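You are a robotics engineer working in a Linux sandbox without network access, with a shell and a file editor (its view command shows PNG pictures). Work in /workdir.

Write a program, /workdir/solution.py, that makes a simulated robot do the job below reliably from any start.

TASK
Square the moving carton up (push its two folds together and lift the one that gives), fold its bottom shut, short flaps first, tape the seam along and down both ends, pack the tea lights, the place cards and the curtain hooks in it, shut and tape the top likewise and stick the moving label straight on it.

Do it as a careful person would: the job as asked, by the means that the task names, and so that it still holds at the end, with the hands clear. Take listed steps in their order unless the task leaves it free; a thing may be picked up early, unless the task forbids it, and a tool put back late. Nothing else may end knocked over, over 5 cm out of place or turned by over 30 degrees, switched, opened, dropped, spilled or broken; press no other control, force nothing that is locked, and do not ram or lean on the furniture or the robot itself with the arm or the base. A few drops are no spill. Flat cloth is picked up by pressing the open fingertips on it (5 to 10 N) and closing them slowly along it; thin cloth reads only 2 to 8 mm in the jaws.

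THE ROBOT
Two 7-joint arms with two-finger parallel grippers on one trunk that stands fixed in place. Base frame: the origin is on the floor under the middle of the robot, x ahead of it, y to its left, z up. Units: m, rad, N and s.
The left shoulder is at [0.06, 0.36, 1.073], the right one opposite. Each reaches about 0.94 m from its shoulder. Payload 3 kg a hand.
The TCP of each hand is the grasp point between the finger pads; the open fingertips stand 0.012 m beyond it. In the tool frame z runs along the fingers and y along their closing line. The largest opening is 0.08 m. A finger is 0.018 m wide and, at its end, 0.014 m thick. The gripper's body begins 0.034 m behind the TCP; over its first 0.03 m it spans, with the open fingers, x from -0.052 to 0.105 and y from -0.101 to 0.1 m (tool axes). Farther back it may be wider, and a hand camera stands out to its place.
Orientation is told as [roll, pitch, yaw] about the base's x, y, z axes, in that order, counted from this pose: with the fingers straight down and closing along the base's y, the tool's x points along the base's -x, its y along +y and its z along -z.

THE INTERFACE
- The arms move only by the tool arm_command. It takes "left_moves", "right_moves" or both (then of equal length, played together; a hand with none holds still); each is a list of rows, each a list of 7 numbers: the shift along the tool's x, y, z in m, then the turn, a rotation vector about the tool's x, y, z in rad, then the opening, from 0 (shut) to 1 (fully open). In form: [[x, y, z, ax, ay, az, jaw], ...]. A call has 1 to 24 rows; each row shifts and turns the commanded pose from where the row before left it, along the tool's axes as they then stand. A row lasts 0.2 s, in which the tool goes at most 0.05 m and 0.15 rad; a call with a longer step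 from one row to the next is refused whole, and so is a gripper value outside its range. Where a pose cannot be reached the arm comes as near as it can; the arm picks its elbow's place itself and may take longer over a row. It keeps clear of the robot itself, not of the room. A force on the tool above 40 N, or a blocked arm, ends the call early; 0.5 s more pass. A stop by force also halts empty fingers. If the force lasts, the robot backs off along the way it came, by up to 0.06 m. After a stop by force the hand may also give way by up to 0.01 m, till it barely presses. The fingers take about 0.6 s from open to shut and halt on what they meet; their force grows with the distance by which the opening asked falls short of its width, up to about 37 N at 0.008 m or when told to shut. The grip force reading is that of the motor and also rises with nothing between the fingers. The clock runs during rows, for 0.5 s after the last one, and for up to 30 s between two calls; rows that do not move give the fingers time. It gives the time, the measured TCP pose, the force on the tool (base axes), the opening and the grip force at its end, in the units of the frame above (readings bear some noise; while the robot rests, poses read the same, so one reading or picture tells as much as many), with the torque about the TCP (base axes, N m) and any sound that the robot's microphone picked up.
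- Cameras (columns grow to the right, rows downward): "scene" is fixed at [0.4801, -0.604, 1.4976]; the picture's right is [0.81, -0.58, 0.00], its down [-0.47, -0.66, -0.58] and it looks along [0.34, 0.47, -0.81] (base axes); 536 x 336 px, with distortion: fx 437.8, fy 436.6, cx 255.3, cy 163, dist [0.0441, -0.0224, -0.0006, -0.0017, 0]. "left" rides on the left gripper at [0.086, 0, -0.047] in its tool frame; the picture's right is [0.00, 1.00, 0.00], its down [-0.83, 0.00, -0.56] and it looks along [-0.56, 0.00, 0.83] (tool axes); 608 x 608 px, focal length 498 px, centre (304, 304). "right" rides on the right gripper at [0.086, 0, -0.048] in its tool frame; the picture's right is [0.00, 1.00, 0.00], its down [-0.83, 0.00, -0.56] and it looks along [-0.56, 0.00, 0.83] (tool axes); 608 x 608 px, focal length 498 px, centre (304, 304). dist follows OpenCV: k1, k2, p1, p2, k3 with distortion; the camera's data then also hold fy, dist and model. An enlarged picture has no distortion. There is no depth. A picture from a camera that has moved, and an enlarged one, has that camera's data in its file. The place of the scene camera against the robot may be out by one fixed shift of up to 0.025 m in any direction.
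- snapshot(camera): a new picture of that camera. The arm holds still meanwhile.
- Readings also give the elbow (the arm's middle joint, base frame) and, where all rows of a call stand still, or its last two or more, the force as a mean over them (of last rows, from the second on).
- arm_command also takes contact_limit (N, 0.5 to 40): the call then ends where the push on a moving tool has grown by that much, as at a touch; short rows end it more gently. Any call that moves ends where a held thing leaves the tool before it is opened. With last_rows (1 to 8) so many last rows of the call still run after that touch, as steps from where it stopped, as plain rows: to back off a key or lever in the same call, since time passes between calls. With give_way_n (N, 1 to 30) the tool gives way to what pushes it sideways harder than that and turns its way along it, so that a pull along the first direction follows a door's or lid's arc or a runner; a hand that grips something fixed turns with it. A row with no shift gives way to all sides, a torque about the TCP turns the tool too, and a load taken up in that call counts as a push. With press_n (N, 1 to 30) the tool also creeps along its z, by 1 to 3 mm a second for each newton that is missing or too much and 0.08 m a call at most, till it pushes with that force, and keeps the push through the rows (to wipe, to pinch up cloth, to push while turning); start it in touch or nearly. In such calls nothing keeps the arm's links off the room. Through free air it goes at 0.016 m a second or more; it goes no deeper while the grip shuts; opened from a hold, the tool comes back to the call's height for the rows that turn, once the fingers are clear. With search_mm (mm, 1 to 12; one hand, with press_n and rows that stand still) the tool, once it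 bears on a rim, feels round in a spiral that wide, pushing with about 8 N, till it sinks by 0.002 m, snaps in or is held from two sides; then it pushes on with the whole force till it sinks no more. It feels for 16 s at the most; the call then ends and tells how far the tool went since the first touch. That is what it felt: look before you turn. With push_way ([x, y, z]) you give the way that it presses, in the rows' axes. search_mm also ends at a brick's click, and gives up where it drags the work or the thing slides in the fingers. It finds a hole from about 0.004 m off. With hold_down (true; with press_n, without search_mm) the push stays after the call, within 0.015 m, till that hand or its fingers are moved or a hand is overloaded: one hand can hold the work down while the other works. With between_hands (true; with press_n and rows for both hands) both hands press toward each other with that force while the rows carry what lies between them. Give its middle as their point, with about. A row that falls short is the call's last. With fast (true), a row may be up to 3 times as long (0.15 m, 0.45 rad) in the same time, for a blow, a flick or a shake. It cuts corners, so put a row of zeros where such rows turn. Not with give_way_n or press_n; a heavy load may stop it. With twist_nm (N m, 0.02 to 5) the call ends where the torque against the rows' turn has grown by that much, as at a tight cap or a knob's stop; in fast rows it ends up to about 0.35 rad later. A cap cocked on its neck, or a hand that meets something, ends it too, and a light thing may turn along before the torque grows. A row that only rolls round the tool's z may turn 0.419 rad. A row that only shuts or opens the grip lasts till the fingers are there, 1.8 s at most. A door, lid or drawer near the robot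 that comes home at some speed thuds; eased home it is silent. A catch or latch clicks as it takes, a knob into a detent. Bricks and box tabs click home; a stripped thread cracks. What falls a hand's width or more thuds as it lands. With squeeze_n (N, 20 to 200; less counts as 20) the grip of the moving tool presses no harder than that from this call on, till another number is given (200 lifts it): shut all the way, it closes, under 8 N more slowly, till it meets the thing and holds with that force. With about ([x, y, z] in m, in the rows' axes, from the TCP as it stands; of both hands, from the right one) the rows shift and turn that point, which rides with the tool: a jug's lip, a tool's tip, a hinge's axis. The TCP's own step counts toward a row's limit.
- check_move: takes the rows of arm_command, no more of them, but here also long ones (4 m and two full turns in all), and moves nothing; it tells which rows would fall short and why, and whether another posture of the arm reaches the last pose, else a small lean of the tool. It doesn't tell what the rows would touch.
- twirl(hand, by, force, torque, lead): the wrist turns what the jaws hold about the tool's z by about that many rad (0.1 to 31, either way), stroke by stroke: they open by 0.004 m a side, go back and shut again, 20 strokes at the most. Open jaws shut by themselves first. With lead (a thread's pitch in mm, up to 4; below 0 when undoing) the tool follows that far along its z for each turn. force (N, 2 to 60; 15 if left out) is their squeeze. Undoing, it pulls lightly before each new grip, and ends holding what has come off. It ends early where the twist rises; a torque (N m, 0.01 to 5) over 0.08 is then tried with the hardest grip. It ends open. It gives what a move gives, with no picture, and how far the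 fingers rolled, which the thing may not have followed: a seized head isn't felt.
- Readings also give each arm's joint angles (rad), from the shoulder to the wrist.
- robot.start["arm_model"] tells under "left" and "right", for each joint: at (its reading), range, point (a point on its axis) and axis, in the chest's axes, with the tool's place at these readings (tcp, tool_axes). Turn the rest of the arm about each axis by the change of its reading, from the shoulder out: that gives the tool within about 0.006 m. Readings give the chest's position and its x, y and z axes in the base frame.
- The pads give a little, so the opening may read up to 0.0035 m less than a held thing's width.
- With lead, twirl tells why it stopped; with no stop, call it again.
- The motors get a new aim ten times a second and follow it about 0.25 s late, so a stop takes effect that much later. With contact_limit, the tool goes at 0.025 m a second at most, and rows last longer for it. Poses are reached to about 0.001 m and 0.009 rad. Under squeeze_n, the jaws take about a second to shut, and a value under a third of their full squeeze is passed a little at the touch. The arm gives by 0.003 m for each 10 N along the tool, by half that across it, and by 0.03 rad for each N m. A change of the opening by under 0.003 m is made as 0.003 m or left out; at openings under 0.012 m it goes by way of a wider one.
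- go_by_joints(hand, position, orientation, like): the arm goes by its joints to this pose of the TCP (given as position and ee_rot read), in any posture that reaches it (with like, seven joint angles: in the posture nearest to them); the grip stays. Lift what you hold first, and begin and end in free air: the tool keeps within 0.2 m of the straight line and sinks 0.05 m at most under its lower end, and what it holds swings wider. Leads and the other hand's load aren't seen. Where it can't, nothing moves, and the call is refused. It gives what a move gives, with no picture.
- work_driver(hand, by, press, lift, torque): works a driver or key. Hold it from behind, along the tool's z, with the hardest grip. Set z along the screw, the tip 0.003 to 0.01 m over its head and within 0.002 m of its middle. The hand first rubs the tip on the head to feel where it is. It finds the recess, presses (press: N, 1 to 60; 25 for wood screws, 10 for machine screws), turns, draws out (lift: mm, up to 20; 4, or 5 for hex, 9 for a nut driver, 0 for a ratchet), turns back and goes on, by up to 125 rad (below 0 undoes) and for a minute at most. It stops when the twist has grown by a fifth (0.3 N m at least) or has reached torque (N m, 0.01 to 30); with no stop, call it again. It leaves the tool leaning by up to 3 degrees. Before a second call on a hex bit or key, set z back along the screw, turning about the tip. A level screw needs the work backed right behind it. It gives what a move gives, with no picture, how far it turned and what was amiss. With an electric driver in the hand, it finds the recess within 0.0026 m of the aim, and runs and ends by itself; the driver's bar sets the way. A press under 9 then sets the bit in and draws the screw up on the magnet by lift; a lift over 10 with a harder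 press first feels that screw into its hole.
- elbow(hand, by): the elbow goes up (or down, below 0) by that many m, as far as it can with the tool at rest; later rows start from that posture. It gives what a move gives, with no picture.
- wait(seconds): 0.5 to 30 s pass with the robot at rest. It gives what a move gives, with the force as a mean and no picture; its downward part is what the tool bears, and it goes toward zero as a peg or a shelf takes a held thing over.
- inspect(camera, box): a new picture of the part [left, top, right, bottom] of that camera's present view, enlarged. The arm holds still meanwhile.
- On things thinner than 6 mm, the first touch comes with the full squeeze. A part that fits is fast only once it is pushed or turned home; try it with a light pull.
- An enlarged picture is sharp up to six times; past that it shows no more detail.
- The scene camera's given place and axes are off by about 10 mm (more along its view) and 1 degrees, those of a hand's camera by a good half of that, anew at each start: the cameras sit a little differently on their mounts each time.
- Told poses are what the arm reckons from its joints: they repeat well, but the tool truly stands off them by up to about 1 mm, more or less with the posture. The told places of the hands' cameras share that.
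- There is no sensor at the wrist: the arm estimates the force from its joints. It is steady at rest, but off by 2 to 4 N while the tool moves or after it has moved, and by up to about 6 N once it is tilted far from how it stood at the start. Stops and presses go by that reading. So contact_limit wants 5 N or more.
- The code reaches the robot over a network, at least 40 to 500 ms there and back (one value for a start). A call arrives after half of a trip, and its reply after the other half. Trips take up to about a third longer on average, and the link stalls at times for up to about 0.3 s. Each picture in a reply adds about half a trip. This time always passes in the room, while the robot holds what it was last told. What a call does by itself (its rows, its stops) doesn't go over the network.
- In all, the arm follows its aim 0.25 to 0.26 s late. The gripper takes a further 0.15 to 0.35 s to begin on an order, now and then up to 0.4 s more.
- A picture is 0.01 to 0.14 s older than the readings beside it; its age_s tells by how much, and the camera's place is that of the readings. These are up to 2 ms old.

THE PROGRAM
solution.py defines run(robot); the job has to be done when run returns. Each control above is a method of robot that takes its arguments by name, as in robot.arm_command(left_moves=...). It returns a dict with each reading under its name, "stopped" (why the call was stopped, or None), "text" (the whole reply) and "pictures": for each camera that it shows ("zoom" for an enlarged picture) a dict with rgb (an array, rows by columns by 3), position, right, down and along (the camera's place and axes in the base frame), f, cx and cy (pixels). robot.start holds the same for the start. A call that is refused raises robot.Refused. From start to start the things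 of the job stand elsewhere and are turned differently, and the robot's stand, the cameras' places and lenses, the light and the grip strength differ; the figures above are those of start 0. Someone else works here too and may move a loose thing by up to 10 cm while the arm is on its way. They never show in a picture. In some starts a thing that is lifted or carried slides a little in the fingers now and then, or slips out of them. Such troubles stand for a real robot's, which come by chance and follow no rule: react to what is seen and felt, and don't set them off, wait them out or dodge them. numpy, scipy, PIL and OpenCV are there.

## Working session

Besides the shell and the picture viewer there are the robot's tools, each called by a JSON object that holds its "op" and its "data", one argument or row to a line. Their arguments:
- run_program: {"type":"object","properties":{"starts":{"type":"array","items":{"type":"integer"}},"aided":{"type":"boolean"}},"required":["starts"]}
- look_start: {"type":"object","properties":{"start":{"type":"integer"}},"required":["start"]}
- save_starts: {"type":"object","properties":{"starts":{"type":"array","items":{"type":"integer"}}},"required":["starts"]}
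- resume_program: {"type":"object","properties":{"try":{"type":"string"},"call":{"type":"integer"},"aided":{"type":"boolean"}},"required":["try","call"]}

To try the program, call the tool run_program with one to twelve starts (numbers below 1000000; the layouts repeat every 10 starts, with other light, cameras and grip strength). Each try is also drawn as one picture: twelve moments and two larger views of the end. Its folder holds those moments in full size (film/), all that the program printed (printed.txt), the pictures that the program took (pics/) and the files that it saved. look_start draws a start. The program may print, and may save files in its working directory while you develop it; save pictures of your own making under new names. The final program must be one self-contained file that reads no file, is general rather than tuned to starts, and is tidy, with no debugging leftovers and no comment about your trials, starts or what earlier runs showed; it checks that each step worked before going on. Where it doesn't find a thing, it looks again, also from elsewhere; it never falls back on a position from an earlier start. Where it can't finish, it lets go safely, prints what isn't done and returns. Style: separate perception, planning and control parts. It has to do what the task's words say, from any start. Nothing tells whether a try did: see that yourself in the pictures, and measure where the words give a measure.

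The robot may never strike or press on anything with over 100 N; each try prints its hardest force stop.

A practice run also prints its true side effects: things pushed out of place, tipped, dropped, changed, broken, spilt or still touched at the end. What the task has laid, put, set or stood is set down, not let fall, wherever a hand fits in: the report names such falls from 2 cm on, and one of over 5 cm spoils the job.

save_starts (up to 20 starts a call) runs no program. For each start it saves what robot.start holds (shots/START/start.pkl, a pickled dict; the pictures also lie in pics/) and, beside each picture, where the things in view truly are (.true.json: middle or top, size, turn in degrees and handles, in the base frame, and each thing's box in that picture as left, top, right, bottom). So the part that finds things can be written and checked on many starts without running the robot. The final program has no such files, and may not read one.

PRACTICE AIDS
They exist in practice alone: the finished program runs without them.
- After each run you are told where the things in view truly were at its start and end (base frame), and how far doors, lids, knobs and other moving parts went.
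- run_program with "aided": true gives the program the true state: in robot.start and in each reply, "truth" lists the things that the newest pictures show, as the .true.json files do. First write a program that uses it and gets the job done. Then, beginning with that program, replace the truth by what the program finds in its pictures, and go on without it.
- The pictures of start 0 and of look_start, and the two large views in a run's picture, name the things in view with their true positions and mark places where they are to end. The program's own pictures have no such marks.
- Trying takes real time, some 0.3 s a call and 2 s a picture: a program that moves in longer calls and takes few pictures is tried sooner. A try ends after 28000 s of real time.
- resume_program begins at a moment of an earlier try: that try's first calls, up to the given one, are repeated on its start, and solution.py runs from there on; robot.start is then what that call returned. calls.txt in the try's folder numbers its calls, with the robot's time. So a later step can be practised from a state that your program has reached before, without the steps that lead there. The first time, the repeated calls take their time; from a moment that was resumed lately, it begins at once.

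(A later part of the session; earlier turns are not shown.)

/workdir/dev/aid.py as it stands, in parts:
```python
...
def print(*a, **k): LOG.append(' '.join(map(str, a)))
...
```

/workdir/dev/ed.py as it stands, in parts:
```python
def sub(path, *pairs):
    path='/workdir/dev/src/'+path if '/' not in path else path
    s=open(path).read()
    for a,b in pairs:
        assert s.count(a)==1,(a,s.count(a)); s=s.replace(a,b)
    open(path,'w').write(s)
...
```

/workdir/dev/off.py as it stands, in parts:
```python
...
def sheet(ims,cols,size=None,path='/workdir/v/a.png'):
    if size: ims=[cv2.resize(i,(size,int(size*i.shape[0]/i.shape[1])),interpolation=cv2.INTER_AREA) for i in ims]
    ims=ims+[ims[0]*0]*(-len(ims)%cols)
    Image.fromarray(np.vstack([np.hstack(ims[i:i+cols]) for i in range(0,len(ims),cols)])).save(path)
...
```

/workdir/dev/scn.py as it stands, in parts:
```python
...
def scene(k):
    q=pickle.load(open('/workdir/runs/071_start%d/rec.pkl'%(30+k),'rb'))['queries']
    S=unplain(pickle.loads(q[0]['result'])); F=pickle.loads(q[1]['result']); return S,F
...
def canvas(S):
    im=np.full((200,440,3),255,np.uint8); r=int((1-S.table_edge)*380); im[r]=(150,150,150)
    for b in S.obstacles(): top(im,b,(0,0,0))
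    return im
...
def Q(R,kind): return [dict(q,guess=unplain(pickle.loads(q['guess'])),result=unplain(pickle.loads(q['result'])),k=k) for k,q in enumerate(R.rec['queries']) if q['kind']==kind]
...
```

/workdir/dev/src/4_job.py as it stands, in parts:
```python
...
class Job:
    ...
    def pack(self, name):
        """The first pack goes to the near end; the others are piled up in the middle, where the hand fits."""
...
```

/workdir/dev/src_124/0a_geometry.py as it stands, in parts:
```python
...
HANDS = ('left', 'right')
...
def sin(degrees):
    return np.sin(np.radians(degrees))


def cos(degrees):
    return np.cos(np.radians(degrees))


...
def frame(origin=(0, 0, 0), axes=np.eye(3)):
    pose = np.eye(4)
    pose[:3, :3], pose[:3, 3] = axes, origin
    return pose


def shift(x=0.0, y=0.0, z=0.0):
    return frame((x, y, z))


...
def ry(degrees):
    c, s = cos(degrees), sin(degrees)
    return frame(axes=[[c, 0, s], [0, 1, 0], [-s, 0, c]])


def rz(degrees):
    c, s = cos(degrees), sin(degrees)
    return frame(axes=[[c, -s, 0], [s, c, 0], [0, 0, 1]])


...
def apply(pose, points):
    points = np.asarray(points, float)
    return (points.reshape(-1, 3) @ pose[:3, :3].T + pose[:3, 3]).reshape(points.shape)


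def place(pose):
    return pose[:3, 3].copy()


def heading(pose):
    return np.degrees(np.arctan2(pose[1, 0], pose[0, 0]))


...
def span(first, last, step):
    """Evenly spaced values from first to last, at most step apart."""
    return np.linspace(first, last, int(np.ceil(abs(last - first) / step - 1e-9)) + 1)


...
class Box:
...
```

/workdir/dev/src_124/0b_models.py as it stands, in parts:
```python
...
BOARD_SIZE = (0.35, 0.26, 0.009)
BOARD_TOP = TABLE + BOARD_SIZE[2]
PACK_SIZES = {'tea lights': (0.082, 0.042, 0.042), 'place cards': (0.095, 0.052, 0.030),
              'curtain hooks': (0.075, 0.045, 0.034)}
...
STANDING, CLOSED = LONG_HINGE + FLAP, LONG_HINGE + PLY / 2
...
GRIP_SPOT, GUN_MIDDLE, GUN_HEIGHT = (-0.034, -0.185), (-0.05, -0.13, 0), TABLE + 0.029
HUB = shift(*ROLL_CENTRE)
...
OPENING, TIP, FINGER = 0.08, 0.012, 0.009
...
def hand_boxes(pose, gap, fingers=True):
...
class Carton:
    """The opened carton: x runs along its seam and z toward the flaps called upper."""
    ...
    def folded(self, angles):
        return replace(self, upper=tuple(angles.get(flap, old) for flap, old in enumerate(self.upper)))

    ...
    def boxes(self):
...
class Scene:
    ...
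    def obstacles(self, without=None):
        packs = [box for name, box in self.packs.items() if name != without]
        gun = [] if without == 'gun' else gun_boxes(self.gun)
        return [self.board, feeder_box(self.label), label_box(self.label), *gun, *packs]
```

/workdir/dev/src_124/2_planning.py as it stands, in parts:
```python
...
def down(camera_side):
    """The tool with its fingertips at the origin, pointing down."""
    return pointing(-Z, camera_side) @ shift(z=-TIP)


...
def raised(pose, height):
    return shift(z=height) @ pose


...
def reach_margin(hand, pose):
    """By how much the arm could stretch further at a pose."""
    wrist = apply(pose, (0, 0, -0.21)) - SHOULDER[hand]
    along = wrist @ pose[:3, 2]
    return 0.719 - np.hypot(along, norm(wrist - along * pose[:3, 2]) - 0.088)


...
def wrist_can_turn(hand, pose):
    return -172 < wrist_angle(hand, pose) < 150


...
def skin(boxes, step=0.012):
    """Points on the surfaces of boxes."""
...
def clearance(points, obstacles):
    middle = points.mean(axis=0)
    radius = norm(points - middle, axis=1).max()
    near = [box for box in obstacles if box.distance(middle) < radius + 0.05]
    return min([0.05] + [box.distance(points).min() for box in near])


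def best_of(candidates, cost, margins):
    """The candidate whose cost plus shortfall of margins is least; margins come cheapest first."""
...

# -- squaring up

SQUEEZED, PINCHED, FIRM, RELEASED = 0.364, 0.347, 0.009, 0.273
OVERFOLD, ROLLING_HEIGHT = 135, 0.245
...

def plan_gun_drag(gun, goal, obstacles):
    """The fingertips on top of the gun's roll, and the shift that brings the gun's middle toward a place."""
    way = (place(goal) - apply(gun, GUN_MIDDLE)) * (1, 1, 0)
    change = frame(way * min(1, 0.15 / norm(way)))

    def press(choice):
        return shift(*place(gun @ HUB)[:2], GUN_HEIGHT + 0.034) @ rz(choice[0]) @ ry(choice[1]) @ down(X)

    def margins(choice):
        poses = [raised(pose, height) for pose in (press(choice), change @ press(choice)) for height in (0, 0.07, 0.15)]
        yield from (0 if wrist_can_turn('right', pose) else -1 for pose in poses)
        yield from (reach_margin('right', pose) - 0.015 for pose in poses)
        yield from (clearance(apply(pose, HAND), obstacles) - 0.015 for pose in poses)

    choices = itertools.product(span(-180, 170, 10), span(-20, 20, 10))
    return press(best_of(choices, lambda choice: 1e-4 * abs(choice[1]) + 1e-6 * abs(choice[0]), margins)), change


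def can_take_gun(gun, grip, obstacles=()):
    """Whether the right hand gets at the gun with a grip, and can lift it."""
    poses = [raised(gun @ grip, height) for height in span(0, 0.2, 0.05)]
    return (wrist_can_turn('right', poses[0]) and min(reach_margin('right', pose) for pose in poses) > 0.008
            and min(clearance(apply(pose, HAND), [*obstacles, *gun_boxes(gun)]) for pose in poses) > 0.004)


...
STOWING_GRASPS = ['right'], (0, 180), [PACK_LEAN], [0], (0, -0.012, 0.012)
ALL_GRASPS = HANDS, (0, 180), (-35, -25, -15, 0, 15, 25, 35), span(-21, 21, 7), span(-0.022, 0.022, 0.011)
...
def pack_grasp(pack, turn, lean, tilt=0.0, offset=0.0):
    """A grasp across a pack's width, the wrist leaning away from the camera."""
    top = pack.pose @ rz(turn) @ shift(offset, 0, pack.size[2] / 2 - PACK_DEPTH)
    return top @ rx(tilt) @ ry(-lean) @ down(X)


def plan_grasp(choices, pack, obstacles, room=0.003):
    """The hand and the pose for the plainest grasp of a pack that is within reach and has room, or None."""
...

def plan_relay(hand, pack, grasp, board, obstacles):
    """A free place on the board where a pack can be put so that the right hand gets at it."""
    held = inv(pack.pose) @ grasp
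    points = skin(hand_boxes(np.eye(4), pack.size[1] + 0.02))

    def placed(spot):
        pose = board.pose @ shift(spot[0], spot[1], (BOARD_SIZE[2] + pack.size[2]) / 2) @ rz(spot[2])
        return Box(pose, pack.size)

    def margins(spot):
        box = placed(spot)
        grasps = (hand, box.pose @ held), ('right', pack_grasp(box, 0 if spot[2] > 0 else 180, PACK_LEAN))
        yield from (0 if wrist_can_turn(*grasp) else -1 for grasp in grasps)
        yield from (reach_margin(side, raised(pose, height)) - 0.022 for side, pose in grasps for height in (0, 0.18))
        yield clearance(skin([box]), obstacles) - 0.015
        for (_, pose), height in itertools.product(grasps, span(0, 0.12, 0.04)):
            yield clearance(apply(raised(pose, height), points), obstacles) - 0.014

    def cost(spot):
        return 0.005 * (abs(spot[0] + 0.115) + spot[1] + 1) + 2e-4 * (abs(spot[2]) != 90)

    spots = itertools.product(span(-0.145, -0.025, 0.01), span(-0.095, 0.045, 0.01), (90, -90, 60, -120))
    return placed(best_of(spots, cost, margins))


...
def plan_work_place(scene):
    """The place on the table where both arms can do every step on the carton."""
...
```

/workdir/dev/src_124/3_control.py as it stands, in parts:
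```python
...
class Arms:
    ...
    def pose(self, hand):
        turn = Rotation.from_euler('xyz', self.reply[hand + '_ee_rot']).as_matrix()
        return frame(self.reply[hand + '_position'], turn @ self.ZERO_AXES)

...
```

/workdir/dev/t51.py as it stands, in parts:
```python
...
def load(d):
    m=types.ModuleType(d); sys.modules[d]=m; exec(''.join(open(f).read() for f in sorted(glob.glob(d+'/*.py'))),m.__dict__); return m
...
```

View /workdir/v/a.png

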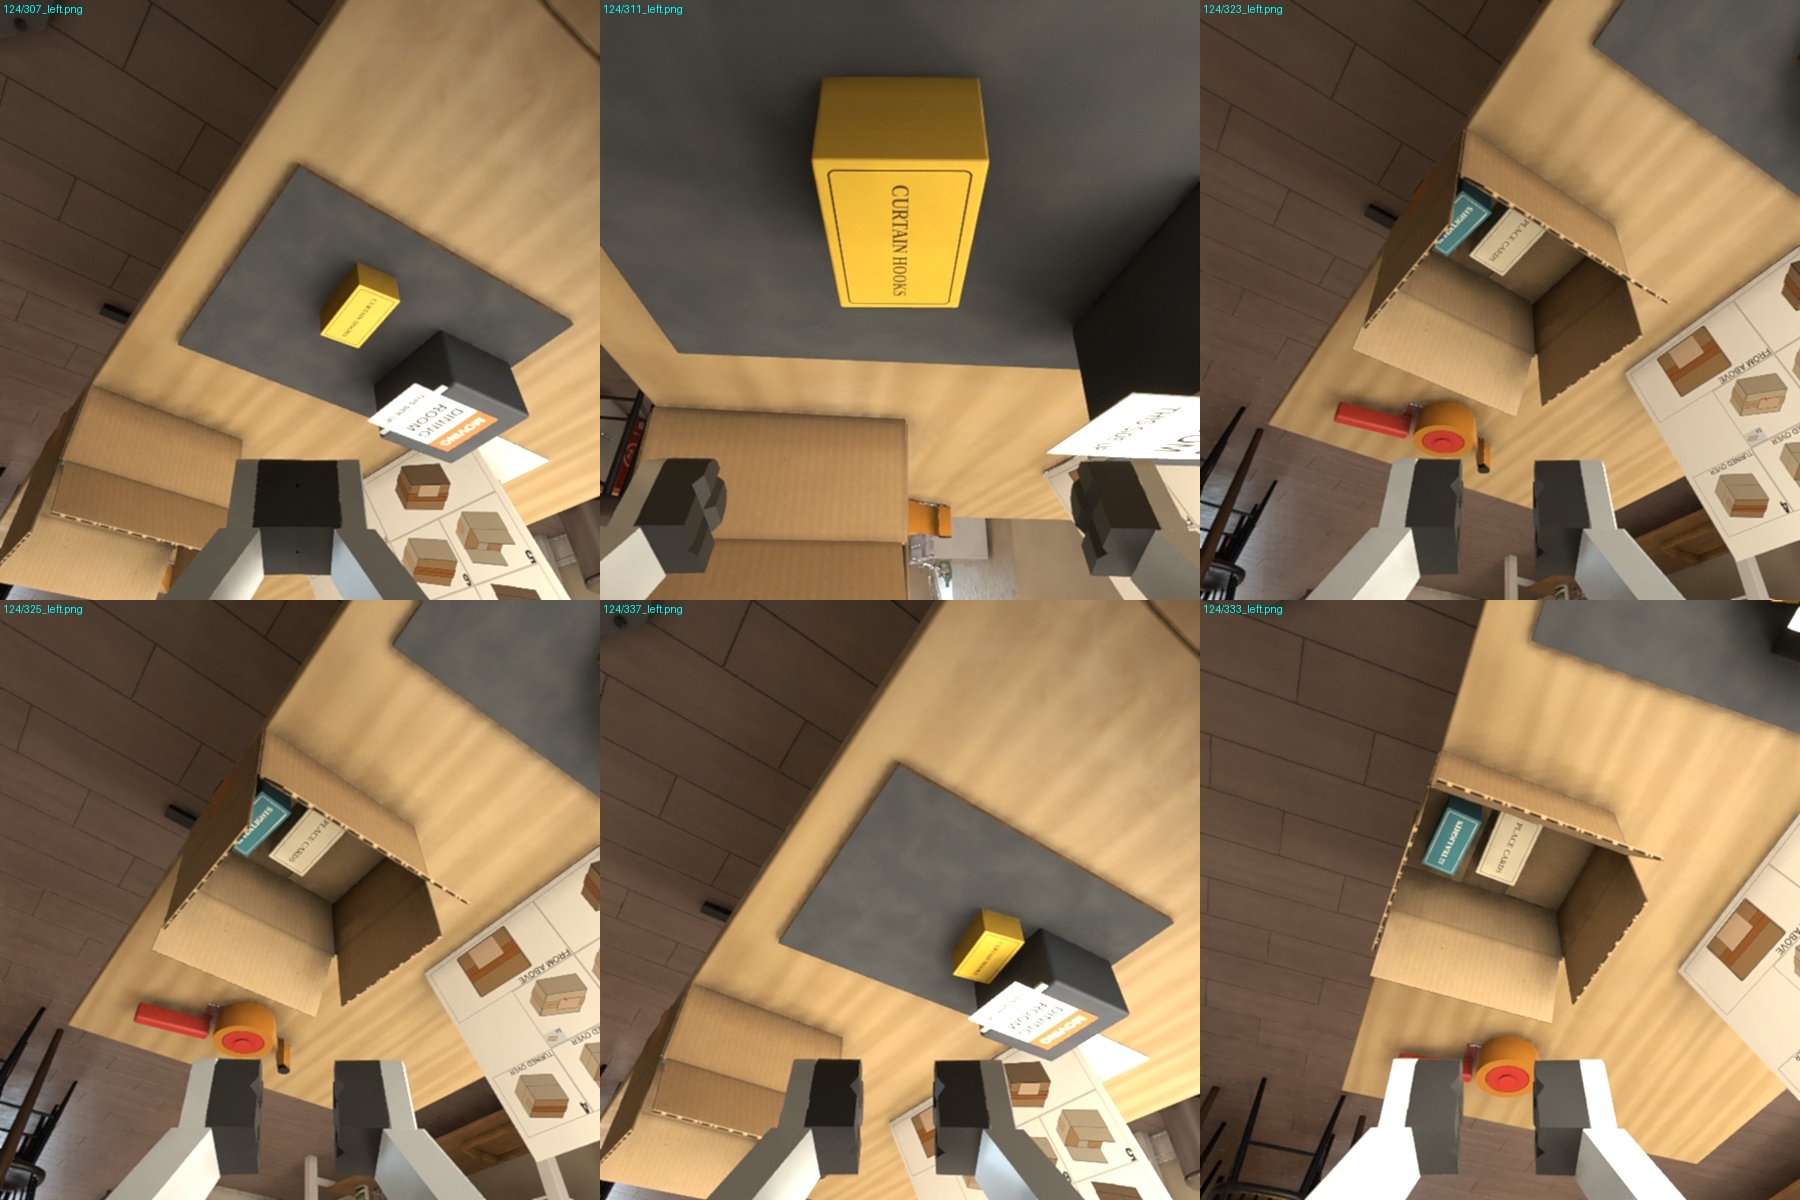

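```bash
cd /workdir; cat dev/src/0b_models.py; cat dev/t57.py
```

```text
# ---------------------------------------------------------------------------
# What the things and the hands measure
# ---------------------------------------------------------------------------

TABLE = 0.74
BOARD_SIZE = (0.35, 0.26, 0.009)
BOARD_TOP = TABLE + BOARD_SIZE[2]
PACK_SIZES = {'tea lights': (0.082, 0.042, 0.042), 'place cards': (0.095, 0.052, 0.030),
              'curtain hooks': (0.075, 0.045, 0.034)}
PACK_COLOURS = {'tea lights': 'teal', 'place cards': 'white', 'curtain hooks': 'yellow'}
LABEL_SIZE = (0.114, 0.076)
LABEL_HEIGHT = 0.824

# The carton: between the middles of its walls, and from the middle of a wall to its hinges.
LENGTH, WIDTH, FLAP, PLY = 0.223, 0.164, 0.080, 0.0035
LONG_HINGE, SHORT_HINGE, FACE = 0.051, 0.047, 0.049
STANDING, CLOSED = LONG_HINGE + FLAP, LONG_HINGE + PLY / 2
FLAT_WIDTH = 0.383
FLAPS = NEAR, FAR, LEFT, RIGHT = range(4)

# The tape gun, from the middle of its roller; it lies on its side, the handle toward -y.
ROLLER_RADIUS, ROLL_RADIUS, ROLL_CENTRE = 0.012, 0.0545, (-0.0605, -0.106)
HANDLE = (-0.045, -0.023), (-0.295, -0.166), (-0.017, 0.017)
PLATE = (-0.076, -0.076), (-0.076, -0.182), (-0.019, -0.182), (-0.008, -0.048), (0.003, -0.003), (-0.007, 0.003)
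GRIP_SPOT, GUN_MIDDLE, GUN_HEIGHT = (-0.034, -0.185), (-0.05, -0.13, 0), TABLE + 0.029
HUB = shift(*ROLL_CENTRE)

# How the hub rests when the gun lies on either side, and when it stands on its tail and its roller or its roll.
GUN_LIES = [shift(z=GUN_HEIGHT), shift(z=GUN_HEIGHT) @ rx(4) @ ry(180),
            shift(z=TABLE + 0.0595) @ rx(6.8) @ ry(90), shift(z=TABLE + ROLL_RADIUS) @ rx(21.4) @ ry(-90)]

OPENING, TIP, FINGER = 0.08, 0.012, 0.009
SHOULDER = {hand: np.array([0.06, 0.36 * SIDE[hand], 1.073]) for hand in HANDS}
CAMERA = shift(0.086, 0, -0.047) @ ry(-34.26) @ rz(90)


def hand_boxes(pose, gap, fingers=True):
    parts = [((-0.024, 0.024), (-0.101, 0.101), (-0.105, -0.034)),
             ((-0.052, 0.0), (-0.018, 0.018), (-0.080, -0.042)),
             ((0.0, 0.112), (-0.018, 0.018), (-0.080, -0.047)),
             ((-0.047, 0.047), (-0.047, 0.047), (-0.300, -0.105))]
    for side in (1, -1) if fingers else ():
        parts.append(((-FINGER, FINGER), (side * gap / 2, side * (gap / 2 + 0.014)), (-0.008, TIP)))
        parts.append(((-0.011, 0.011), (side * gap / 2, side * (gap / 2 + 0.024)), (-0.034, -0.008)))
    return [box_from(pose, *part) for part in parts]


def gun_boxes(pose):
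    """Boxes that cover the handle, the roll and the head."""
    hub = pose @ HUB
    roll = [box_from(hub @ rz(turn), (-0.052, 0.052), (-0.0215, 0.0215), (-0.029, 0.024))
            for turn in (0, 45, 90, 135)]
    return [box_from(pose, *HANDLE), box_from(pose, (-0.05, 0.012), (-0.06, 0.012), (-0.029, 0.026)),
            Box(hub, (0.028, 0.028, 0.058)), *roll]


def feeder_box(label):
    return box_from(label, (-0.034, 0.086), (-0.060, 0.060), (BOARD_TOP - LABEL_HEIGHT, 0))


def label_box(label):
    return Box(label, (*LABEL_SIZE, 0.0004))


@dataclass(frozen=True)
class Carton:
    """The opened carton: x runs along its seam and z toward the flaps called upper."""

    pose: np.ndarray
    corner: float = 90.0
    upper: tuple = (0.0, 0.0, 0.0, 0.0)
    lower: tuple = (0.0, 0.0, 0.0, 0.0)

    @property
    def ground(self):
        """The place on the table under the carton's middle."""
        return shift(z=TABLE - self.pose[2, 3]) @ self.pose

    @property
    def face(self):
        """The middle of the plane in which the upper flaps are hinged."""
        return self.pose @ shift(z=FACE)

    @property
    def loose_flaps(self):
        """The upper flaps that are neither pressed flat nor caught under a long one."""
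        free = FLAPS if max(self.upper[LEFT:]) < 25 else (LEFT, RIGHT)
        return [flap for flap in free if self.upper[flap] < 89]

    @property
    def top(self):
        """The middle of the outside of the shut upper flaps."""
        return self.pose @ shift(z=CLOSED)

    def folded(self, angles):
        return replace(self, upper=tuple(angles.get(flap, old) for flap, old in enumerate(self.upper)))

    def wall(self, flap):
        """A wall's middle, with x along it and y inward, and its length."""
        if flap in (NEAR, FAR):
            side = 1 if flap == FAR else -1
            return self.pose @ shift(side * LENGTH / 2) @ rz(self.corner + 90 - 90 * side), WIDTH
        side = 1 if flap == LEFT else -1
        middle = side * WIDTH / 2 * np.array([cos(self.corner), sin(self.corner)])
        return self.pose @ shift(*middle) @ rz(90 + 90 * side), LENGTH

    def flap_box(self, flap, end=1):
        wall, length = self.wall(flap)
        hinge = SHORT_HINGE if flap in (NEAR, FAR) else LONG_HINGE
        angle = (self.upper if end > 0 else self.lower)[flap]
        half = length / 2 - (0.0055 if flap in (NEAR, FAR) else 0.0015)
        return box_from(wall @ shift(z=end * hinge) @ rx(-end * angle),
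                        (-half, half), (-PLY / 2, PLY / 2), (0, end * FLAP))

    def boxes(self):
        walls = []
        for flap in FLAPS:
            wall, length = self.wall(flap)
            height = 2 * (SHORT_HINGE if flap in (NEAR, FAR) else LONG_HINGE)
            walls.append(Box(wall, (length + (-PLY if flap in (NEAR, FAR) else PLY), PLY, height)))
        return walls + [self.flap_box(flap, end) for end in (1, -1) for flap in FLAPS]


@dataclass
class Scene:
    """What lies on the table besides the carton."""

    table_edge: float
    board: Box
    label: np.ndarray
    gun: np.ndarray
    packs: dict

    def obstacles(self, without=None):
        packs = [box for name, box in self.packs.items() if name != without]
        gun = [] if without == 'gun' else gun_boxes(self.gun)
        return [self.board, feeder_box(self.label), label_box(self.label), *gun, *packs]


exec(open('dev/scn.py').read())
SPLAYED={LEFT:-28,RIGHT:-28}
for k in range(4,10):
    S,F=scene(k); W=plan_work_place(S); C=Carton(W@shift(z=CLOSED),lower=(90,)*4).folded(SPLAYED); e=S.table_edge
    print(k,'edge %.3f work'%e,place(W)[:2].round(3),round(heading(W),1),'board-e %.3f'%(S.board.pose[0,3]-e), 'label-e %.3f'%(S.label[0,3]-e))
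    for name in PACK_SIZES:
        others=S.obstacles(without=name); g=plan_grasp(STOWING_GRASPS,S.packs[name],others+C.boxes()); note=''
        if not g:
            g=plan_grasp(ALL_GRASPS,S.packs[name],others+(C.folded({LEFT:0,RIGHT:0}) if name=='tea lights' else C).boxes())
            S.packs[name]=plan_relay(g[0],S.packs[name],g[1],S.board,others[1:]+C.boxes()); note='relay(%s) %s'%(g[0],(apply(inv(S.board.pose),place(S.packs[name].pose))[:2]).round(3))
            g=plan_grasp(STOWING_GRASPS,S.packs[name],others+C.boxes())
        P=S.packs[name]; way=[g[1]]+carrying_way(g[1],stow_path(C,P.size,0)[0],C)
        pts=np.vstack([skin(hand_boxes(np.eye(4),P.size[1])),apply(inv(g[1]),skin([P]))])
        poses=[between(a,b,s) for a,b in zip(way[1:],way[2:]) for s in span(0,1,0.1)]
        print('   %-13s'%name,' '.join('(%.0f %.0f)'%((p[0,3]-e)*1000,(p[1,3]-W[1,3])*1000) for p in way[1:]),'reach %.3f clear %.3f'%(min(reach_margin('right',p) for p in poses),min(clearance(apply(p,pts),others+C.boxes()) for p in poses)),note)
        del S.packs[name]
```

```bash
cd /workdir; cat dev/src/3_control.py; cat dev/mk.py; cat dev/build.py; cat dev/att2.py dev/two.py
```

```text
# ---------------------------------------------------------------------------
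# Control
# ---------------------------------------------------------------------------

class OutOfReach(Trouble):
    """The robot refused a move."""


class Slipped(Trouble):
    """A held thing left the fingers."""


class Arms:
    """Moves the hands along waypoints and tells when they do not get there."""

    ZERO_AXES = np.diag([-1.0, 1.0, -1.0])
    ROWS_PER_CALL = 24

    def __init__(self, robot):
        self.robot = robot
        self.reply = robot.start
        self.posture = {hand: list(robot.start[hand + '_joint angles']) for hand in HANDS}
        self.aim = {hand: self.pose(hand) for hand in HANDS}
        self.jaw = {hand: min(1.0, self.gap(hand) / OPENING) for hand in HANDS}
        self.adrift = set()  # hands whose commanded pose is no longer quite their aim
        self.heard = ''

    def pose(self, hand):
        turn = Rotation.from_euler('xyz', self.reply[hand + '_ee_rot']).as_matrix()
        return frame(self.reply[hand + '_position'], turn @ self.ZERO_AXES)

    def gap(self, hand):
        return self.reply[hand + '_finger_gap']

    def grip_force(self, hand):
        return self.reply[hand + '_grasp_force']

    def force(self, hand):
        return np.array(self.reply[hand + '_force'], float)

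    def _order(self, control, **arguments):
        """Give the robot an order and tell why it was stopped, if it was."""
        try:
            self.reply = control(**arguments)
        except self.robot.Refused as refusal:
            raise OutOfReach(f'the robot refused: {refusal}') from refusal
        self.heard += ' '.join(line for line in self.reply['text'].splitlines() if 'heard' in line)
        return self.reply['stopped']

    def listen(self):
        """The sounds since the last call of this method."""
        heard, self.heard = self.heard, ''
        return heard

    def _stations(self, paths, speed, turn_speed):
        """For each hand its pose and its jaw, at first and after each row; the hands keep in step."""
        stations, limits = {hand: [(self.aim[hand], self.jaw[hand])] for hand in paths}, np.array([speed, turn_speed])
        for index in range(max(map(len, paths.values()))):
            legs = {}
            for hand, path in paths.items():
                (start, jaw), goal = stations[hand][-1], path[min(index, len(path) - 1)]
                legs[hand] = (start, jaw), goal if isinstance(goal, tuple) else (goal, jaw)
            count = max(1, np.max([apart(start, goal) for (start, _), (goal, _) in legs.values()] / limits))
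            for hand, ((start, first_jaw), (goal, jaw)) in legs.items():
                stations[hand] += [(between(start, goal, share), first_jaw + share * (jaw - first_jaw))
                                   for share in span(0, count, 1)[1:] / count]
        return stations

    def _play(self, stations, options):
        """Lead the hands through their stations in one call, and tell why it was stopped, if it was."""
        def row(start, goal, jaw):
            return np.r_[place(inv(start) @ goal), turn_between(start, goal), np.clip(jaw, 0, 1)].tolist()

        rows = {hand + '_moves': [row(start, *goal) for (start, _), goal in itertools.pairwise(way)]
                for hand, way in stations.items()}
        stopped = self._order(self.robot.arm_command, **rows, **options)
        for hand, way in stations.items():
            self.aim[hand], self.jaw[hand] = way[-1]
            if f'{hand} hand out of reach' in self.reply['text']:
                self.adrift.add(hand)
        return stopped

    def move(self, left=None, right=None, speed=0.045, turn_speed=8.0, hold=0, jaws=None, slack=0.005, **options):
        """Follow waypoints, each a pose or (pose, jaw); the speeds are per row.

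        With a contact_limit it returns whether a touch ended the move. Any other stop raises Trouble,
        and so does a hand that strays on the way or, unless the slack is None, falls short at the end.
        """
        paths = {hand: path if isinstance(path, list) else [path]
                 for hand, path in zip(HANDS, (left, right)) if path is not None}
        for hand, jaw in (jaws or {}).items():
            self.jaw[hand] = jaw
            paths.setdefault(hand, [self.aim[hand]])
        stations = {hand: way + way[-1:] * hold for hand, way in self._stations(paths, speed, turn_speed).items()}
        count, on_aim = max(map(len, stations.values())) - 1, paths.keys() - self.adrift
        for rows in np.array_split(np.arange(count), -(-count // self.ROWS_PER_CALL)):
            if rows[0]:
                self._require_arrival(paths, 0.03)
            stopped = self._play({hand: way[rows[0]:rows[-1] + 2] for hand, way in stations.items()}, options)
            if stopped:
                self._settle(HANDS)
                if 'contact_limit' in options and 'as much as was asked' in stopped:
                    return True
                raise (Slipped if 'left the tool' in stopped else Trouble)(f'the arm stopped: {stopped}')
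        if 'press_n' in options:
            self._settle(paths)
        elif slack:
            self._require_arrival(on_aim, slack)
            self.trim([hand for hand in self.adrift & paths.keys() if norm(self.force(hand)) < 13])
        return False

    def _require_arrival(self, hands, slack):
        for hand in hands:
            distance, angle = apart(self.pose(hand), self.aim[hand])
            load = norm(self.force(hand))
            if distance > slack + 0.0008 * load or angle > 600 * slack + 0.4 * load:
                self._settle(hands)
                raise Trouble(f'the {hand} hand fell short by {distance:.3f} m and {angle:.0f} degrees')

    def together(self, grips, **options):
        """Move both hands through waypoints that give a pose for each."""
        self.move(*([grip[hand] for grip in grips] for hand in HANDS), **options)

    def lower(self, **goals):
        """Go the last bit toward a thing, where nothing should be in the way."""
        if self.move(**goals, speed=0.005, contact_limit=8):
            raise Trouble('something is in the way of the hand')

    def require_squeeze(self, least):
        """Make sure that the hands press on something between them."""
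        across = unit(place(self.pose('left')) - place(self.pose('right')))
        if (self.force('left') - self.force('right')) @ across / 2 < least:
            raise Trouble('the hands do not have the carton between them')

    def _settle(self, hands):
        """Go on from where the hands stand; since a load shifts them, they are trimmed once they are free."""
        for hand in hands:
            self.aim[hand] = self.pose(hand)
            self.adrift.add(hand)

    def trim(self, hands):
        """With some hands at rest and hardly loaded, take up what they stand off their aims."""
        for hand in hands:
            self.aim[hand] = self.pose(hand)
            self.adrift.discard(hand)

    def grip(self, hand, jaw):
        """Open or shut the fingers and tell the gap that they come to."""
        self.move(jaws={hand: jaw}, hold=3)
        return self.gap(hand)

    def swing(self, hand, pose):
        """Go to a pose in free air by the joints, in the arm's usual posture."""
        if np.allclose(pose, self.aim[hand]):
            return
        angles = Rotation.from_matrix(pose[:3, :3] @ self.ZERO_AXES).as_euler('xyz')
        stopped = self._order(self.robot.go_by_joints, hand=hand, position=place(pose).tolist(),
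                              orientation=angles.tolist(), like=self.posture[hand])
        if stopped:
            self._settle([hand])
            raise Trouble(f'the arm stopped: {stopped}')
        self.aim[hand] = pose
        self.adrift.discard(hand)

    def wait(self, seconds):
        self._order(self.robot.wait, seconds=seconds)

    def picture(self, hand):
        return self.robot.snapshot(camera=hand)['pictures'][hand]


"""mk.py RUN NAME CALL STEP [python that changes st] -> runs/NAME/rec.pkl with a state for a final-build run"""
exec(open('dev/raw.py').read())
def plain(x):
    if isinstance(x, (Box, Carton, Scene)): return (type(x).__name__, {k: plain(v) for k, v in x.__dict__.items()})
    if isinstance(x, dict): return {k: plain(v) for k, v in x.items()}
    return x
run,name,call,step=sys.argv[1:5]; mount,S,F=find_all(rawviews(run,0,12)); W=plan_work_place(S); P=plan_standing_spot(W,S); G=plan_flat_place(F,S); A=plan_gun_place(S,[F,G],P,W)
st=dict(mount=mount,scene=S,flat=G,carton=Carton(W@shift(z=STANDING),upper=(86,86,51,51)),work=W,standing_spot=P,packed={},gun_home=S.gun,gun_aside=A,gun_grip=GUN_GRIP,taken={}); S.gun=A
if len(sys.argv)>5: exec(sys.argv[5])
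st=dict(plain(st),posture={'left':[0.079,0.079,0.051,1.941,-0.005,1.121,0.131],'right':[0.269,-0.19,0.115,2.417,0.028,0.913,0.365]},aim={h:np.eye(4) for h in HANDS},jaw={h:0.8 for h in HANDS},truth={})
os.makedirs('runs/'+name,exist_ok=True); pickle.dump(dict(states={int(step):(int(call),pickle.dumps(st))}),open('runs/%s/rec.pkl'%name,'wb'))
"""build.py [final=1] [from=RUN:STEP] [last=N] [call=N] [extra=file] [snap=func] -> solution.py"""
import sys,glob,pickle,base64
o=dict(a.split('=') for a in sys.argv[1:])
src=''.join(open(f).read().rstrip('\n')+'\n\n\n' for f in sorted(glob.glob('/workdir/dev/src/*.py'))).rstrip('\n')+'\n'
if 'final' not in o:
    state,first,call0='',0,0
    if 'from' in o:
        run,first=o['from'].split(':'); first=int(first); d=sorted(glob.glob('/workdir/runs/%s*'%run))[-1]
        call0,st=pickle.load(open(d+'/rec.pkl','rb'))['states'][first]; state=base64.b64encode(st).decode(); print('resume',d.split('/')[-1],'call',call0)
    call0=int(o.get('call',call0))
    src+='SNAP=%r\n'%o.get('snap','').split(',')+'FIRST,LAST,CALL0=%d,%d,%d\nSTATE=%r\n'%(first,int(o.get('last',99)),call0,state)+open('/workdir/dev/rec.py').read()+open('/workdir/dev/aid.py').read()
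    for f in filter(None,o.get('extra','').split(',')): src+=open(f).read()
open('/workdir/solution.py','w').write(src); exec(compile(src,'solution.py','exec'),{'__name__':'__main__'})
ATTEMPTS = 2
ATTEMPTS = 1
_ens = ensure
def ensure(c, m):
    if 'slid too far' not in m: _ens(c, m)
```

```bash
cd /workdir; cat dev/scn.py; cat > dev/t64.py <<'E'
exec(open('dev/scn.py').read())
import time
SPLAYED={LEFT:-28,RIGHT:-28}
rng=np.random.default_rng(1); cases=[]; n=0; t0=time.time()
for k in range(10):
    S,F=scene(k); W=plan_work_place(S); C=Carton(W@shift(z=CLOSED),lower=(90,)*4).folded(SPLAYED)
    for name in PACK_SIZES:
        others=S.obstacles(without=name); P=S.packs[name]; m=0
        while m<8:
            r,a=rng.uniform(0.05,0.1),rng.uniform(0,360); Q=Box(shift(r*cos(a),r*sin(a))@P.pose@rz(rng.uniform(-20,20)),P.size)
            loc=apply(inv(S.board.pose),place(Q.pose))
            if abs(loc[0])>0.175-0.02 or abs(loc[1])>0.13-0.02 or clearance(skin([Q]),others[1:]+C.boxes())<0.003: continue
            m+=1; n+=1
            g=plan_grasp(STOWING_GRASPS,Q,others+C.boxes()) or plan_grasp(ALL_GRASPS,Q,others+C.boxes(),0.001)
            if not g:
                cases.append((k,name,Q.pose,Q.size,list(S.packs))); sk=skin([Q])
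                print(k,name,loc[:2].round(3),round(heading(Q.pose)),'feeder %.3f'%clearance(sk,others[1:3]),{o:round(clearance(sk,[b]),3) for o,b in S.packs.items() if o!=name},'carton %.3f'%clearance(sk,C.boxes()),flush=True)
        del S.packs[name]
print(len(cases),n,time.time()-t0); pickle.dump(cases,open('/tmp/cases.pkl','wb'))
E
export OMP_NUM_THREADS=1 OPENBLAS_NUM_THREADS=1; timeout 550 python3 dev/t64.py
```

```text
exec(open('/workdir/dev/off.py').read())
def unplain(x):
    if isinstance(x, tuple) and len(x) == 2 and isinstance(x[0], str): return globals()[x[0]](**{k: unplain(v) for k, v in x[1].items()})
    if isinstance(x, dict): return {k: unplain(v) for k, v in x.items()}
    return x
EDGE=[0.565,0.555,0.55,0.56,0.615,0.565,0.57,0.58,0.545,0.575]
def scene(k):
    q=pickle.load(open('/workdir/runs/071_start%d/rec.pkl'%(30+k),'rb'))['queries']
    S=unplain(pickle.loads(q[0]['result'])); F=pickle.loads(q[1]['result']); return S,F
def top(im,box,col,t=1):
    c=box.corners()[:,:2]; u=np.stack([(0.35-c[:,1])*380,(1.0-c[:,0])*380],1); cv2.polylines(im,[cv2.convexHull(u.astype(np.int32))],True,col,t)
def sheetbox(F): return box_from(F,(-0.131,0.131),(-0.1915,0.1915),(0,0.008))
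def canvas(S):
    im=np.full((200,440,3),255,np.uint8); r=int((1-S.table_edge)*380); im[r]=(150,150,150)
    for b in S.obstacles(): top(im,b,(0,0,0))
    return im
if __name__=='__main__' and 'scn' in sys.argv[0]:
    ims=[]
    for k in range(10):
        S,F=scene(k); im=canvas(S); top(im,sheetbox(F),(200,120,0)); G=plan_flat_place(F,S); top(im,sheetbox(G),(0,160,0))
        for h,p in flat_grip(G,0.394).items():
            for b in hand_boxes(p,0.048)[:3]: top(im,b,(0,0,255))
        cv2.putText(im,str(k),(5,20),0,0.7,(255,0,0),2); ims.append(im); print(k,round(S.table_edge,3),EDGE[k],place(F)[:2],round(heading(F)),place(S.gun)[:2],round(heading(S.gun)))
    sheet(ims,3)
ALL=[d[5:] for d in sorted(glob.glob('runs/07[18]*')+glob.glob('runs/080*'))]
def Cal(n):
    R=Run(n)
    if os.path.exists('dev/cal/%s.pkl'%n): R.mount,R.P=pickle.load(open('dev/cal/%s.pkl'%n,'rb'))
    return R
def Q(R,kind): return [dict(q,guess=unplain(pickle.loads(q['guess'])),result=unplain(pickle.loads(q['result'])),k=k) for k,q in enumerate(R.rec['queries']) if q['kind']==kind]
def err(a,b,per=360): return '(%3.0f %3.0f %4.1f)'%(*((place(a)-place(b))[:2]*1000),wrap(heading(a)-heading(b),per))
1 curtain hooks [0.012 0.023] -92 feeder 0.010 {} carton 0.050
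2 tea lights [-0.053 -0.098] 11 feeder 0.050 {'place cards': 0.05, 'curtain hooks': 0.05} carton 0.050
2 tea lights [-0.069 -0.105] 2 feeder 0.050 {'place cards': 0.05, 'curtain hooks': 0.05} carton 0.050
2 tea lights [-0.047 -0.107] -19 feeder 0.050 {'place cards': 0.05, 'curtain hooks': 0.05} carton 0.050
3 curtain hooks [-0.002 -0.008] -97 feeder 0.024 {} carton 0.050
4 tea lights [-0.033 -0.083] 1 feeder 0.037 {'place cards': 0.05, 'curtain hooks': 0.05} carton 0.050
4 tea lights [-0.049 -0.088] -8 feeder 0.050 {'place cards': 0.05, 'curtain hooks': 0.05} carton 0.050
4 tea lights [-0.029 -0.109] 10 feeder 0.040 {'place cards': 0.05, 'curtain hooks': 0.05} carton 0.049
4 tea lights [-0.149 -0.031] -6 feeder 0.050 {'place cards': np.float64(0.006), 'curtain hooks': np.float64(0.041)} carton 0.050
4 tea lights [-0.03  -0.107] 14 feeder 0.041 {'place cards': 0.05, 'curtain hooks': 0.05} carton 0.049
4 curtain hooks [ 0.    -0.028] -66 feeder 0.012 {} carton 0.050
6 curtain hooks [ 0.003 -0.007] -92 feeder 0.017 {} carton 0.050
7 tea lights [-0.069 -0.107] 6 feeder 0.050 {'place cards': 0.05, 'curtain hooks': 0.05} carton 0.050
7 curtain hooks [-0.002 -0.033] -91 feeder 0.023 {} carton 0.050
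9 curtain hooks [-0.007  0.009] -98 feeder 0.024 {} carton 0.050
15 240 60.86889719963074
```

```bash
cd /workdir; grep -n "def require_footing" -A16 dev/src/1b_finders.py; grep -n "def find_stray_pack" -A32 dev/src/1b_finders.py; grep -n "def find_pack" -A32 dev/src/1b_finders.py; sed -n 1,200p dev/src/0a_geometry.py | grep -n "def \|class " 
```

```text
202:def require_footing(pack, board):
203-    """Make sure that a pack was found at the height of what lies under it."""
204-    level = BOARD_TOP if board.distance([*pack.pose[:2, 3], BOARD_TOP]) < 0.001 else TABLE
205-    if abs(pack.pose[2, 3] - pack.size[2] / 2 - level) > 0.001:
206-        raise NotSeen('a pack does not lie where it seems to')
207-    return pack
208-
209-
210-def find_stray_pack(views, name, around, board, others):
211-    """A pack anywhere around a place, on the board or on the table, on its back or on its side."""
212-    length, width, height = PACK_SIZES[name]
213-    found = []
214-    for size, level in itertools.product(((length, width, height), (length, height, width)), (BOARD_TOP, TABLE)):
215-        shape = block_shape(size, PACK_COLOURS[name])
216-        with suppress(NotSeen):
217-            pose = find(views, name, shift(*around[:2], level + size[2] / 2), 0.25, 90, others, shape)
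218-            found.append((support(views, shape.at(pose), others), require_footing(Box(pose, size), board)))
210:def find_stray_pack(views, name, around, board, others):
211-    """A pack anywhere around a place, on the board or on the table, on its back or on its side."""
212-    length, width, height = PACK_SIZES[name]
213-    found = []
214-    for size, level in itertools.product(((length, width, height), (length, height, width)), (BOARD_TOP, TABLE)):
215-        shape = block_shape(size, PACK_COLOURS[name])
216-        with suppress(NotSeen):
217-            pose = find(views, name, shift(*around[:2], level + size[2] / 2), 0.25, 90, others, shape)
218-            found.append((support(views, shape.at(pose), others), require_footing(Box(pose, size), board)))
219-    if not found:
220-        raise NotSeen(f'the {name} cannot be seen')
221-    return max(found, key=lambda entry: entry[0])[1]
222-
223-
224-def find_gripped_pack(views, name, guess):
225-    """A pack between the fingers, in whose shade its colour tells little."""
226-    return find(views, name, guess.pose, 0.045, 3, shape=block_shape(guess.size, None), least=0)
227-
228-
229-def find_stowed_pack(views, name, guess, carton):
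230-    """A pack in the carton, where the light is dim and brownish."""
231-    for view in views:
232-        view.light = SHADE
233-    return find(views, name, guess.pose, 0.07, 90, carton.boxes(), block_shape(guess.size, PACK_COLOURS[name]), 0.4)
234-
235-
236-def find_gun(views, guess, reach, turn, others=()):
237-    """The gun with the same side up as in a guess, and how well the pictures bear it out."""
238-    side = 'gun on edge' if on_edge(guess) else 'plate side' if upside_down(guess) else 'tape gun'
239-    shape = SHAPES[side].at(inv(HUB))
240-    hub = find(views, 'tape gun', guess @ HUB, reach, turn, others, shape, 0.55 if side == 'tape gun' else 0.42)
241-    return hub @ inv(HUB), support(views, shape.at(hub), others)
242-
197:def find_pack(views, name, guess, reach, turn, others):
198-    shape = block_shape(guess.size, PACK_COLOURS[name])
199-    return Box(find(views, name, guess.pose, reach, turn, others, shape), guess.size)
200-
201-
202-def require_footing(pack, board):
203-    """Make sure that a pack was found at the height of what lies under it."""
204-    level = BOARD_TOP if board.distance([*pack.pose[:2, 3], BOARD_TOP]) < 0.001 else TABLE
205-    if abs(pack.pose[2, 3] - pack.size[2] / 2 - level) > 0.001:
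206-        raise NotSeen('a pack does not lie where it seems to')
207-    return pack
208-
209-
210-def find_stray_pack(views, name, around, board, others):
211-    """A pack anywhere around a place, on the board or on the table, on its back or on its side."""
212-    length, width, height = PACK_SIZES[name]
213-    found = []
214-    for size, level in itertools.product(((length, width, height), (length, height, width)), (BOARD_TOP, TABLE)):
215-        shape = block_shape(size, PACK_COLOURS[name])
216-        with suppress(NotSeen):
217-            pose = find(views, name, shift(*around[:2], level + size[2] / 2), 0.25, 90, others, shape)
218-            found.append((support(views, shape.at(pose), others), require_footing(Box(pose, size), board)))
219-    if not found:
220-        raise NotSeen(f'the {name} cannot be seen')
221-    return max(found, key=lambda entry: entry[0])[1]
222-
223-
224-def find_gripped_pack(views, name, guess):
225-    """A pack between the fingers, in whose shade its colour tells little."""
226-    return find(views, name, guess.pose, 0.045, 3, shape=block_shape(guess.size, None), least=0)
227-
228-
229-def find_stowed_pack(views, name, guess, carton):
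19:class Trouble(Exception):
32:def sin(degrees):
36:def cos(degrees):
40:def wrap(degrees, period=360):
44:def unit(vector):
49:def frame(origin=(0, 0, 0), axes=np.eye(3)):
55:def shift(x=0.0, y=0.0, z=0.0):
59:def rx(degrees):
64:def ry(degrees):
69:def rz(degrees):
74:def nudge(change):
79:def slid(pose, values):
84:def apply(pose, points):
89:def place(pose):
93:def heading(pose):
97:def upside_down(pose):
101:def on_edge(pose):
105:def turn_between(first, second):
110:def apart(first, second):
115:def between(first, second, share):
120:def pointing(along, camera_side):
127:def span(first, last, step):
133:class Box:
137:    def distance(self, points):
142:    def corners(self):
147:def box_from(pose, x, y, z):
```

```bash
cd /workdir; cp -r dev/src dev/src_124b 2>/dev/null; python3 - <<'E'
exec(open('dev/ed.py').read())
src=open('dev/src/2_planning.py').read()
a=src.index('def plan_gun_drag'); b=src.index('def can_take_gun')
sub('2_planning.py',(src[a:b],'''def plan_gun_drag(gun, goal, obstacles):
    """The drag by the top of its roll that brings the gun's middle toward a place."""
    way = (place(goal) - apply(gun, GUN_MIDDLE)) * (1, 1, 0)
    top = np.r_[place(gun @ HUB)[:2], GUN_HEIGHT + 0.034]
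    return plan_drag(['right'], [top], frame(way * min(1, 0.15 / norm(way))), 0.5, obstacles)


'''),
('''# -- squaring up

SQUEEZED''','''def plan_drag(hands, spots, change, jaw, obstacles):
    """The hand, its pose, the shift and the jaw for sliding a thing by one of some spots on its top, or None."""
    points = skin(hand_boxes(np.eye(4), jaw * OPENING))

    def press(choice):
        _, spot, turn, lean = choice
        return frame(spot) @ rz(turn) @ ry(lean) @ down(X)

    def margins(choice):
        poses = [raised(pose, height) for pose in (press(choice), change @ press(choice)) for height in (0, 0.07, 0.15)]
        yield from (0 if wrist_can_turn(choice[0], pose) else -1 for pose in poses)
        yield from (reach_margin(choice[0], pose) - 0.015 for pose in poses)
        yield from (clearance(apply(pose, points), obstacles) - 0.015 for pose in poses)

    def cost(choice):
        return 0.1 * norm(choice[1] - np.mean(spots, axis=0)) + 1e-4 * abs(choice[3]) + 1e-6 * abs(choice[2])

    best = best_of(itertools.product(hands, spots, span(-180, 165, 15), span(-20, 20, 10)), cost, margins)
    return (best[0], press(best), change, jaw) if min(margins(best)) > -0.013 else None


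# -- squaring up

SQUEEZED'''),
('''def plan_relay(''','''def plan_pack_drag(pack, scene, obstacles):
    """The drag that brings a pack out from between other things, on the board or on the table as it lies."""
    on_board = pack.pose[2, 3] - pack.size[2] / 2 > BOARD_TOP - 0.002
    obstacles = [box for box in obstacles if not (on_board and box is scene.board)]
    outline, points = skin([pack]), skin(hand_boxes(np.eye(4), pack.size[1] + 0.02))
    tight = min(clearance(outline, obstacles), 0.01)

    def margins(way):
        moved = Box(frame(way) @ pack.pose, pack.size)
        if on_board:
            yield from np.array(BOARD_SIZE[:2]) / 2 - 0.03 - np.abs(apply(inv(scene.board.pose), place(moved.pose))[:2])
        yield moved.pose[0, 3] - scene.table_edge - 0.06
        yield from (5 * (clearance(outline + share * way, obstacles) - tight) for share in span(0.2, 1, 0.2))
        grasps = [pack_grasp(moved, turn, 0) for turn in (0, 180)]
        yield 0.2 * (max(clearance(apply(grasp, points), obstacles) for grasp in grasps) - 0.025)

    ways = [length * rz(turn)[:3, 0] for length in (0.03, 0.05, 0.07) for turn in span(0, 345, 15)]
    spots = [apply(pack.pose, (x, 0, pack.size[2] / 2 + 0.004)) for x in (-0.015, 0, 0.015)]
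    return plan_drag(HANDS, spots, frame(best_of(ways, lambda way: 0.01 * norm(way), margins)), 0.0, obstacles)


def plan_relay('''))
E
cat > dev/t65.py <<'E'
exec(open('dev/scn.py').read())
import time
SPLAYED={LEFT:-28,RIGHT:-28}
ims=[]
for k,name,pose,size,left in pickle.load(open('/tmp/cases.pkl','rb')):
    S,F=scene(k); W=plan_work_place(S); C=Carton(W@shift(z=CLOSED),lower=(90,)*4).folded(SPLAYED)
    S.packs={n:b for n,b in S.packs.items() if n in left}; Q=S.packs[name]=Box(pose,size); obs=S.obstacles(without=name)+C.boxes(); t0=time.time()
    d=plan_pack_drag(Q,S,obs); t=time.time()-t0
    im=canvas(S)
    for b in C.boxes(): top(im,b,(0,100,200))
    if d:
        M=Box(d[2]@Q.pose,Q.size); top(im,M,(0,160,0))
        for b in hand_boxes(d[1],0)[:3]: top(im,b,(0,0,255))
        g=plan_grasp(STOWING_GRASPS,M,obs); g2=plan_grasp(ALL_GRASPS,M,obs)
        print(k,name,d[0],'off %.3f'%norm(place(d[1]@shift(z=TIP))[:2]-place(Q.pose)[:2]),'lean %.0f'%np.degrees(np.arccos(-d[1][2,2])),'head %.0f'%heading(d[1]),place(d[2])[:2].round(3),'room %.3f'%clearance(apply(d[1],skin(hand_boxes(np.eye(4),0))),obs[1:]),'stow' if g else 'relay' if g2 else 'NONE','%.1fs'%t,flush=True)
    else: print(k,name,'no drag')
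    ims.append(im[:, :300])
sheet(ims,5)
E
export OMP_NUM_THREADS=1 OPENBLAS_NUM_THREADS=1; timeout 550 python3 dev/t65.py
```

```text
1 curtain hooks left off 0.015 lean 20 head 150 [0.   0.07] room 0.015 relay 0.5s
2 tea lights left off 0.000 lean 0 head 75 [-0.025  0.043] room 0.017 stow 0.3s
2 tea lights left off 0.015 lean 10 head 75 [-0.013  0.048] room 0.027 stow 1.0s
2 tea lights left off 0.015 lean 0 head 90 [0.   0.05] room 0.015 stow 1.3s
3 curtain hooks left off 0.000 lean 20 head 0 [-0.061  0.035] room 0.021 relay 0.3s
4 tea lights right off 0.000 lean 0 head 90 [-0.061  0.035] room 0.017 relay 0.3s
4 tea lights right off 0.015 lean 0 head 90 [0.025 0.043] room 0.012 stow 0.8s
4 tea lights no drag
4 tea lights left off 0.000 lean 0 head 60 [ 0.048 -0.013] room 0.021 relay 0.2s
4 tea lights no drag
4 curtain hooks right off 0.000 lean 20 head 0 [-0.068  0.018] room 0.018 stow 0.3s
6 curtain hooks left off 0.000 lean 20 head 0 [-0.068  0.018] room 0.018 relay 0.3s
7 tea lights left off 0.015 lean 10 head 75 [0.013 0.048] room 0.023 relay 1.1s
7 curtain hooks left off 0.015 lean 10 head 45 [-0.018 -0.068] room 0.005 relay 1.4s
9 curtain hooks left off 0.000 lean 10 head 0 [-0.061  0.035] room 0.018 relay 0.2s
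```

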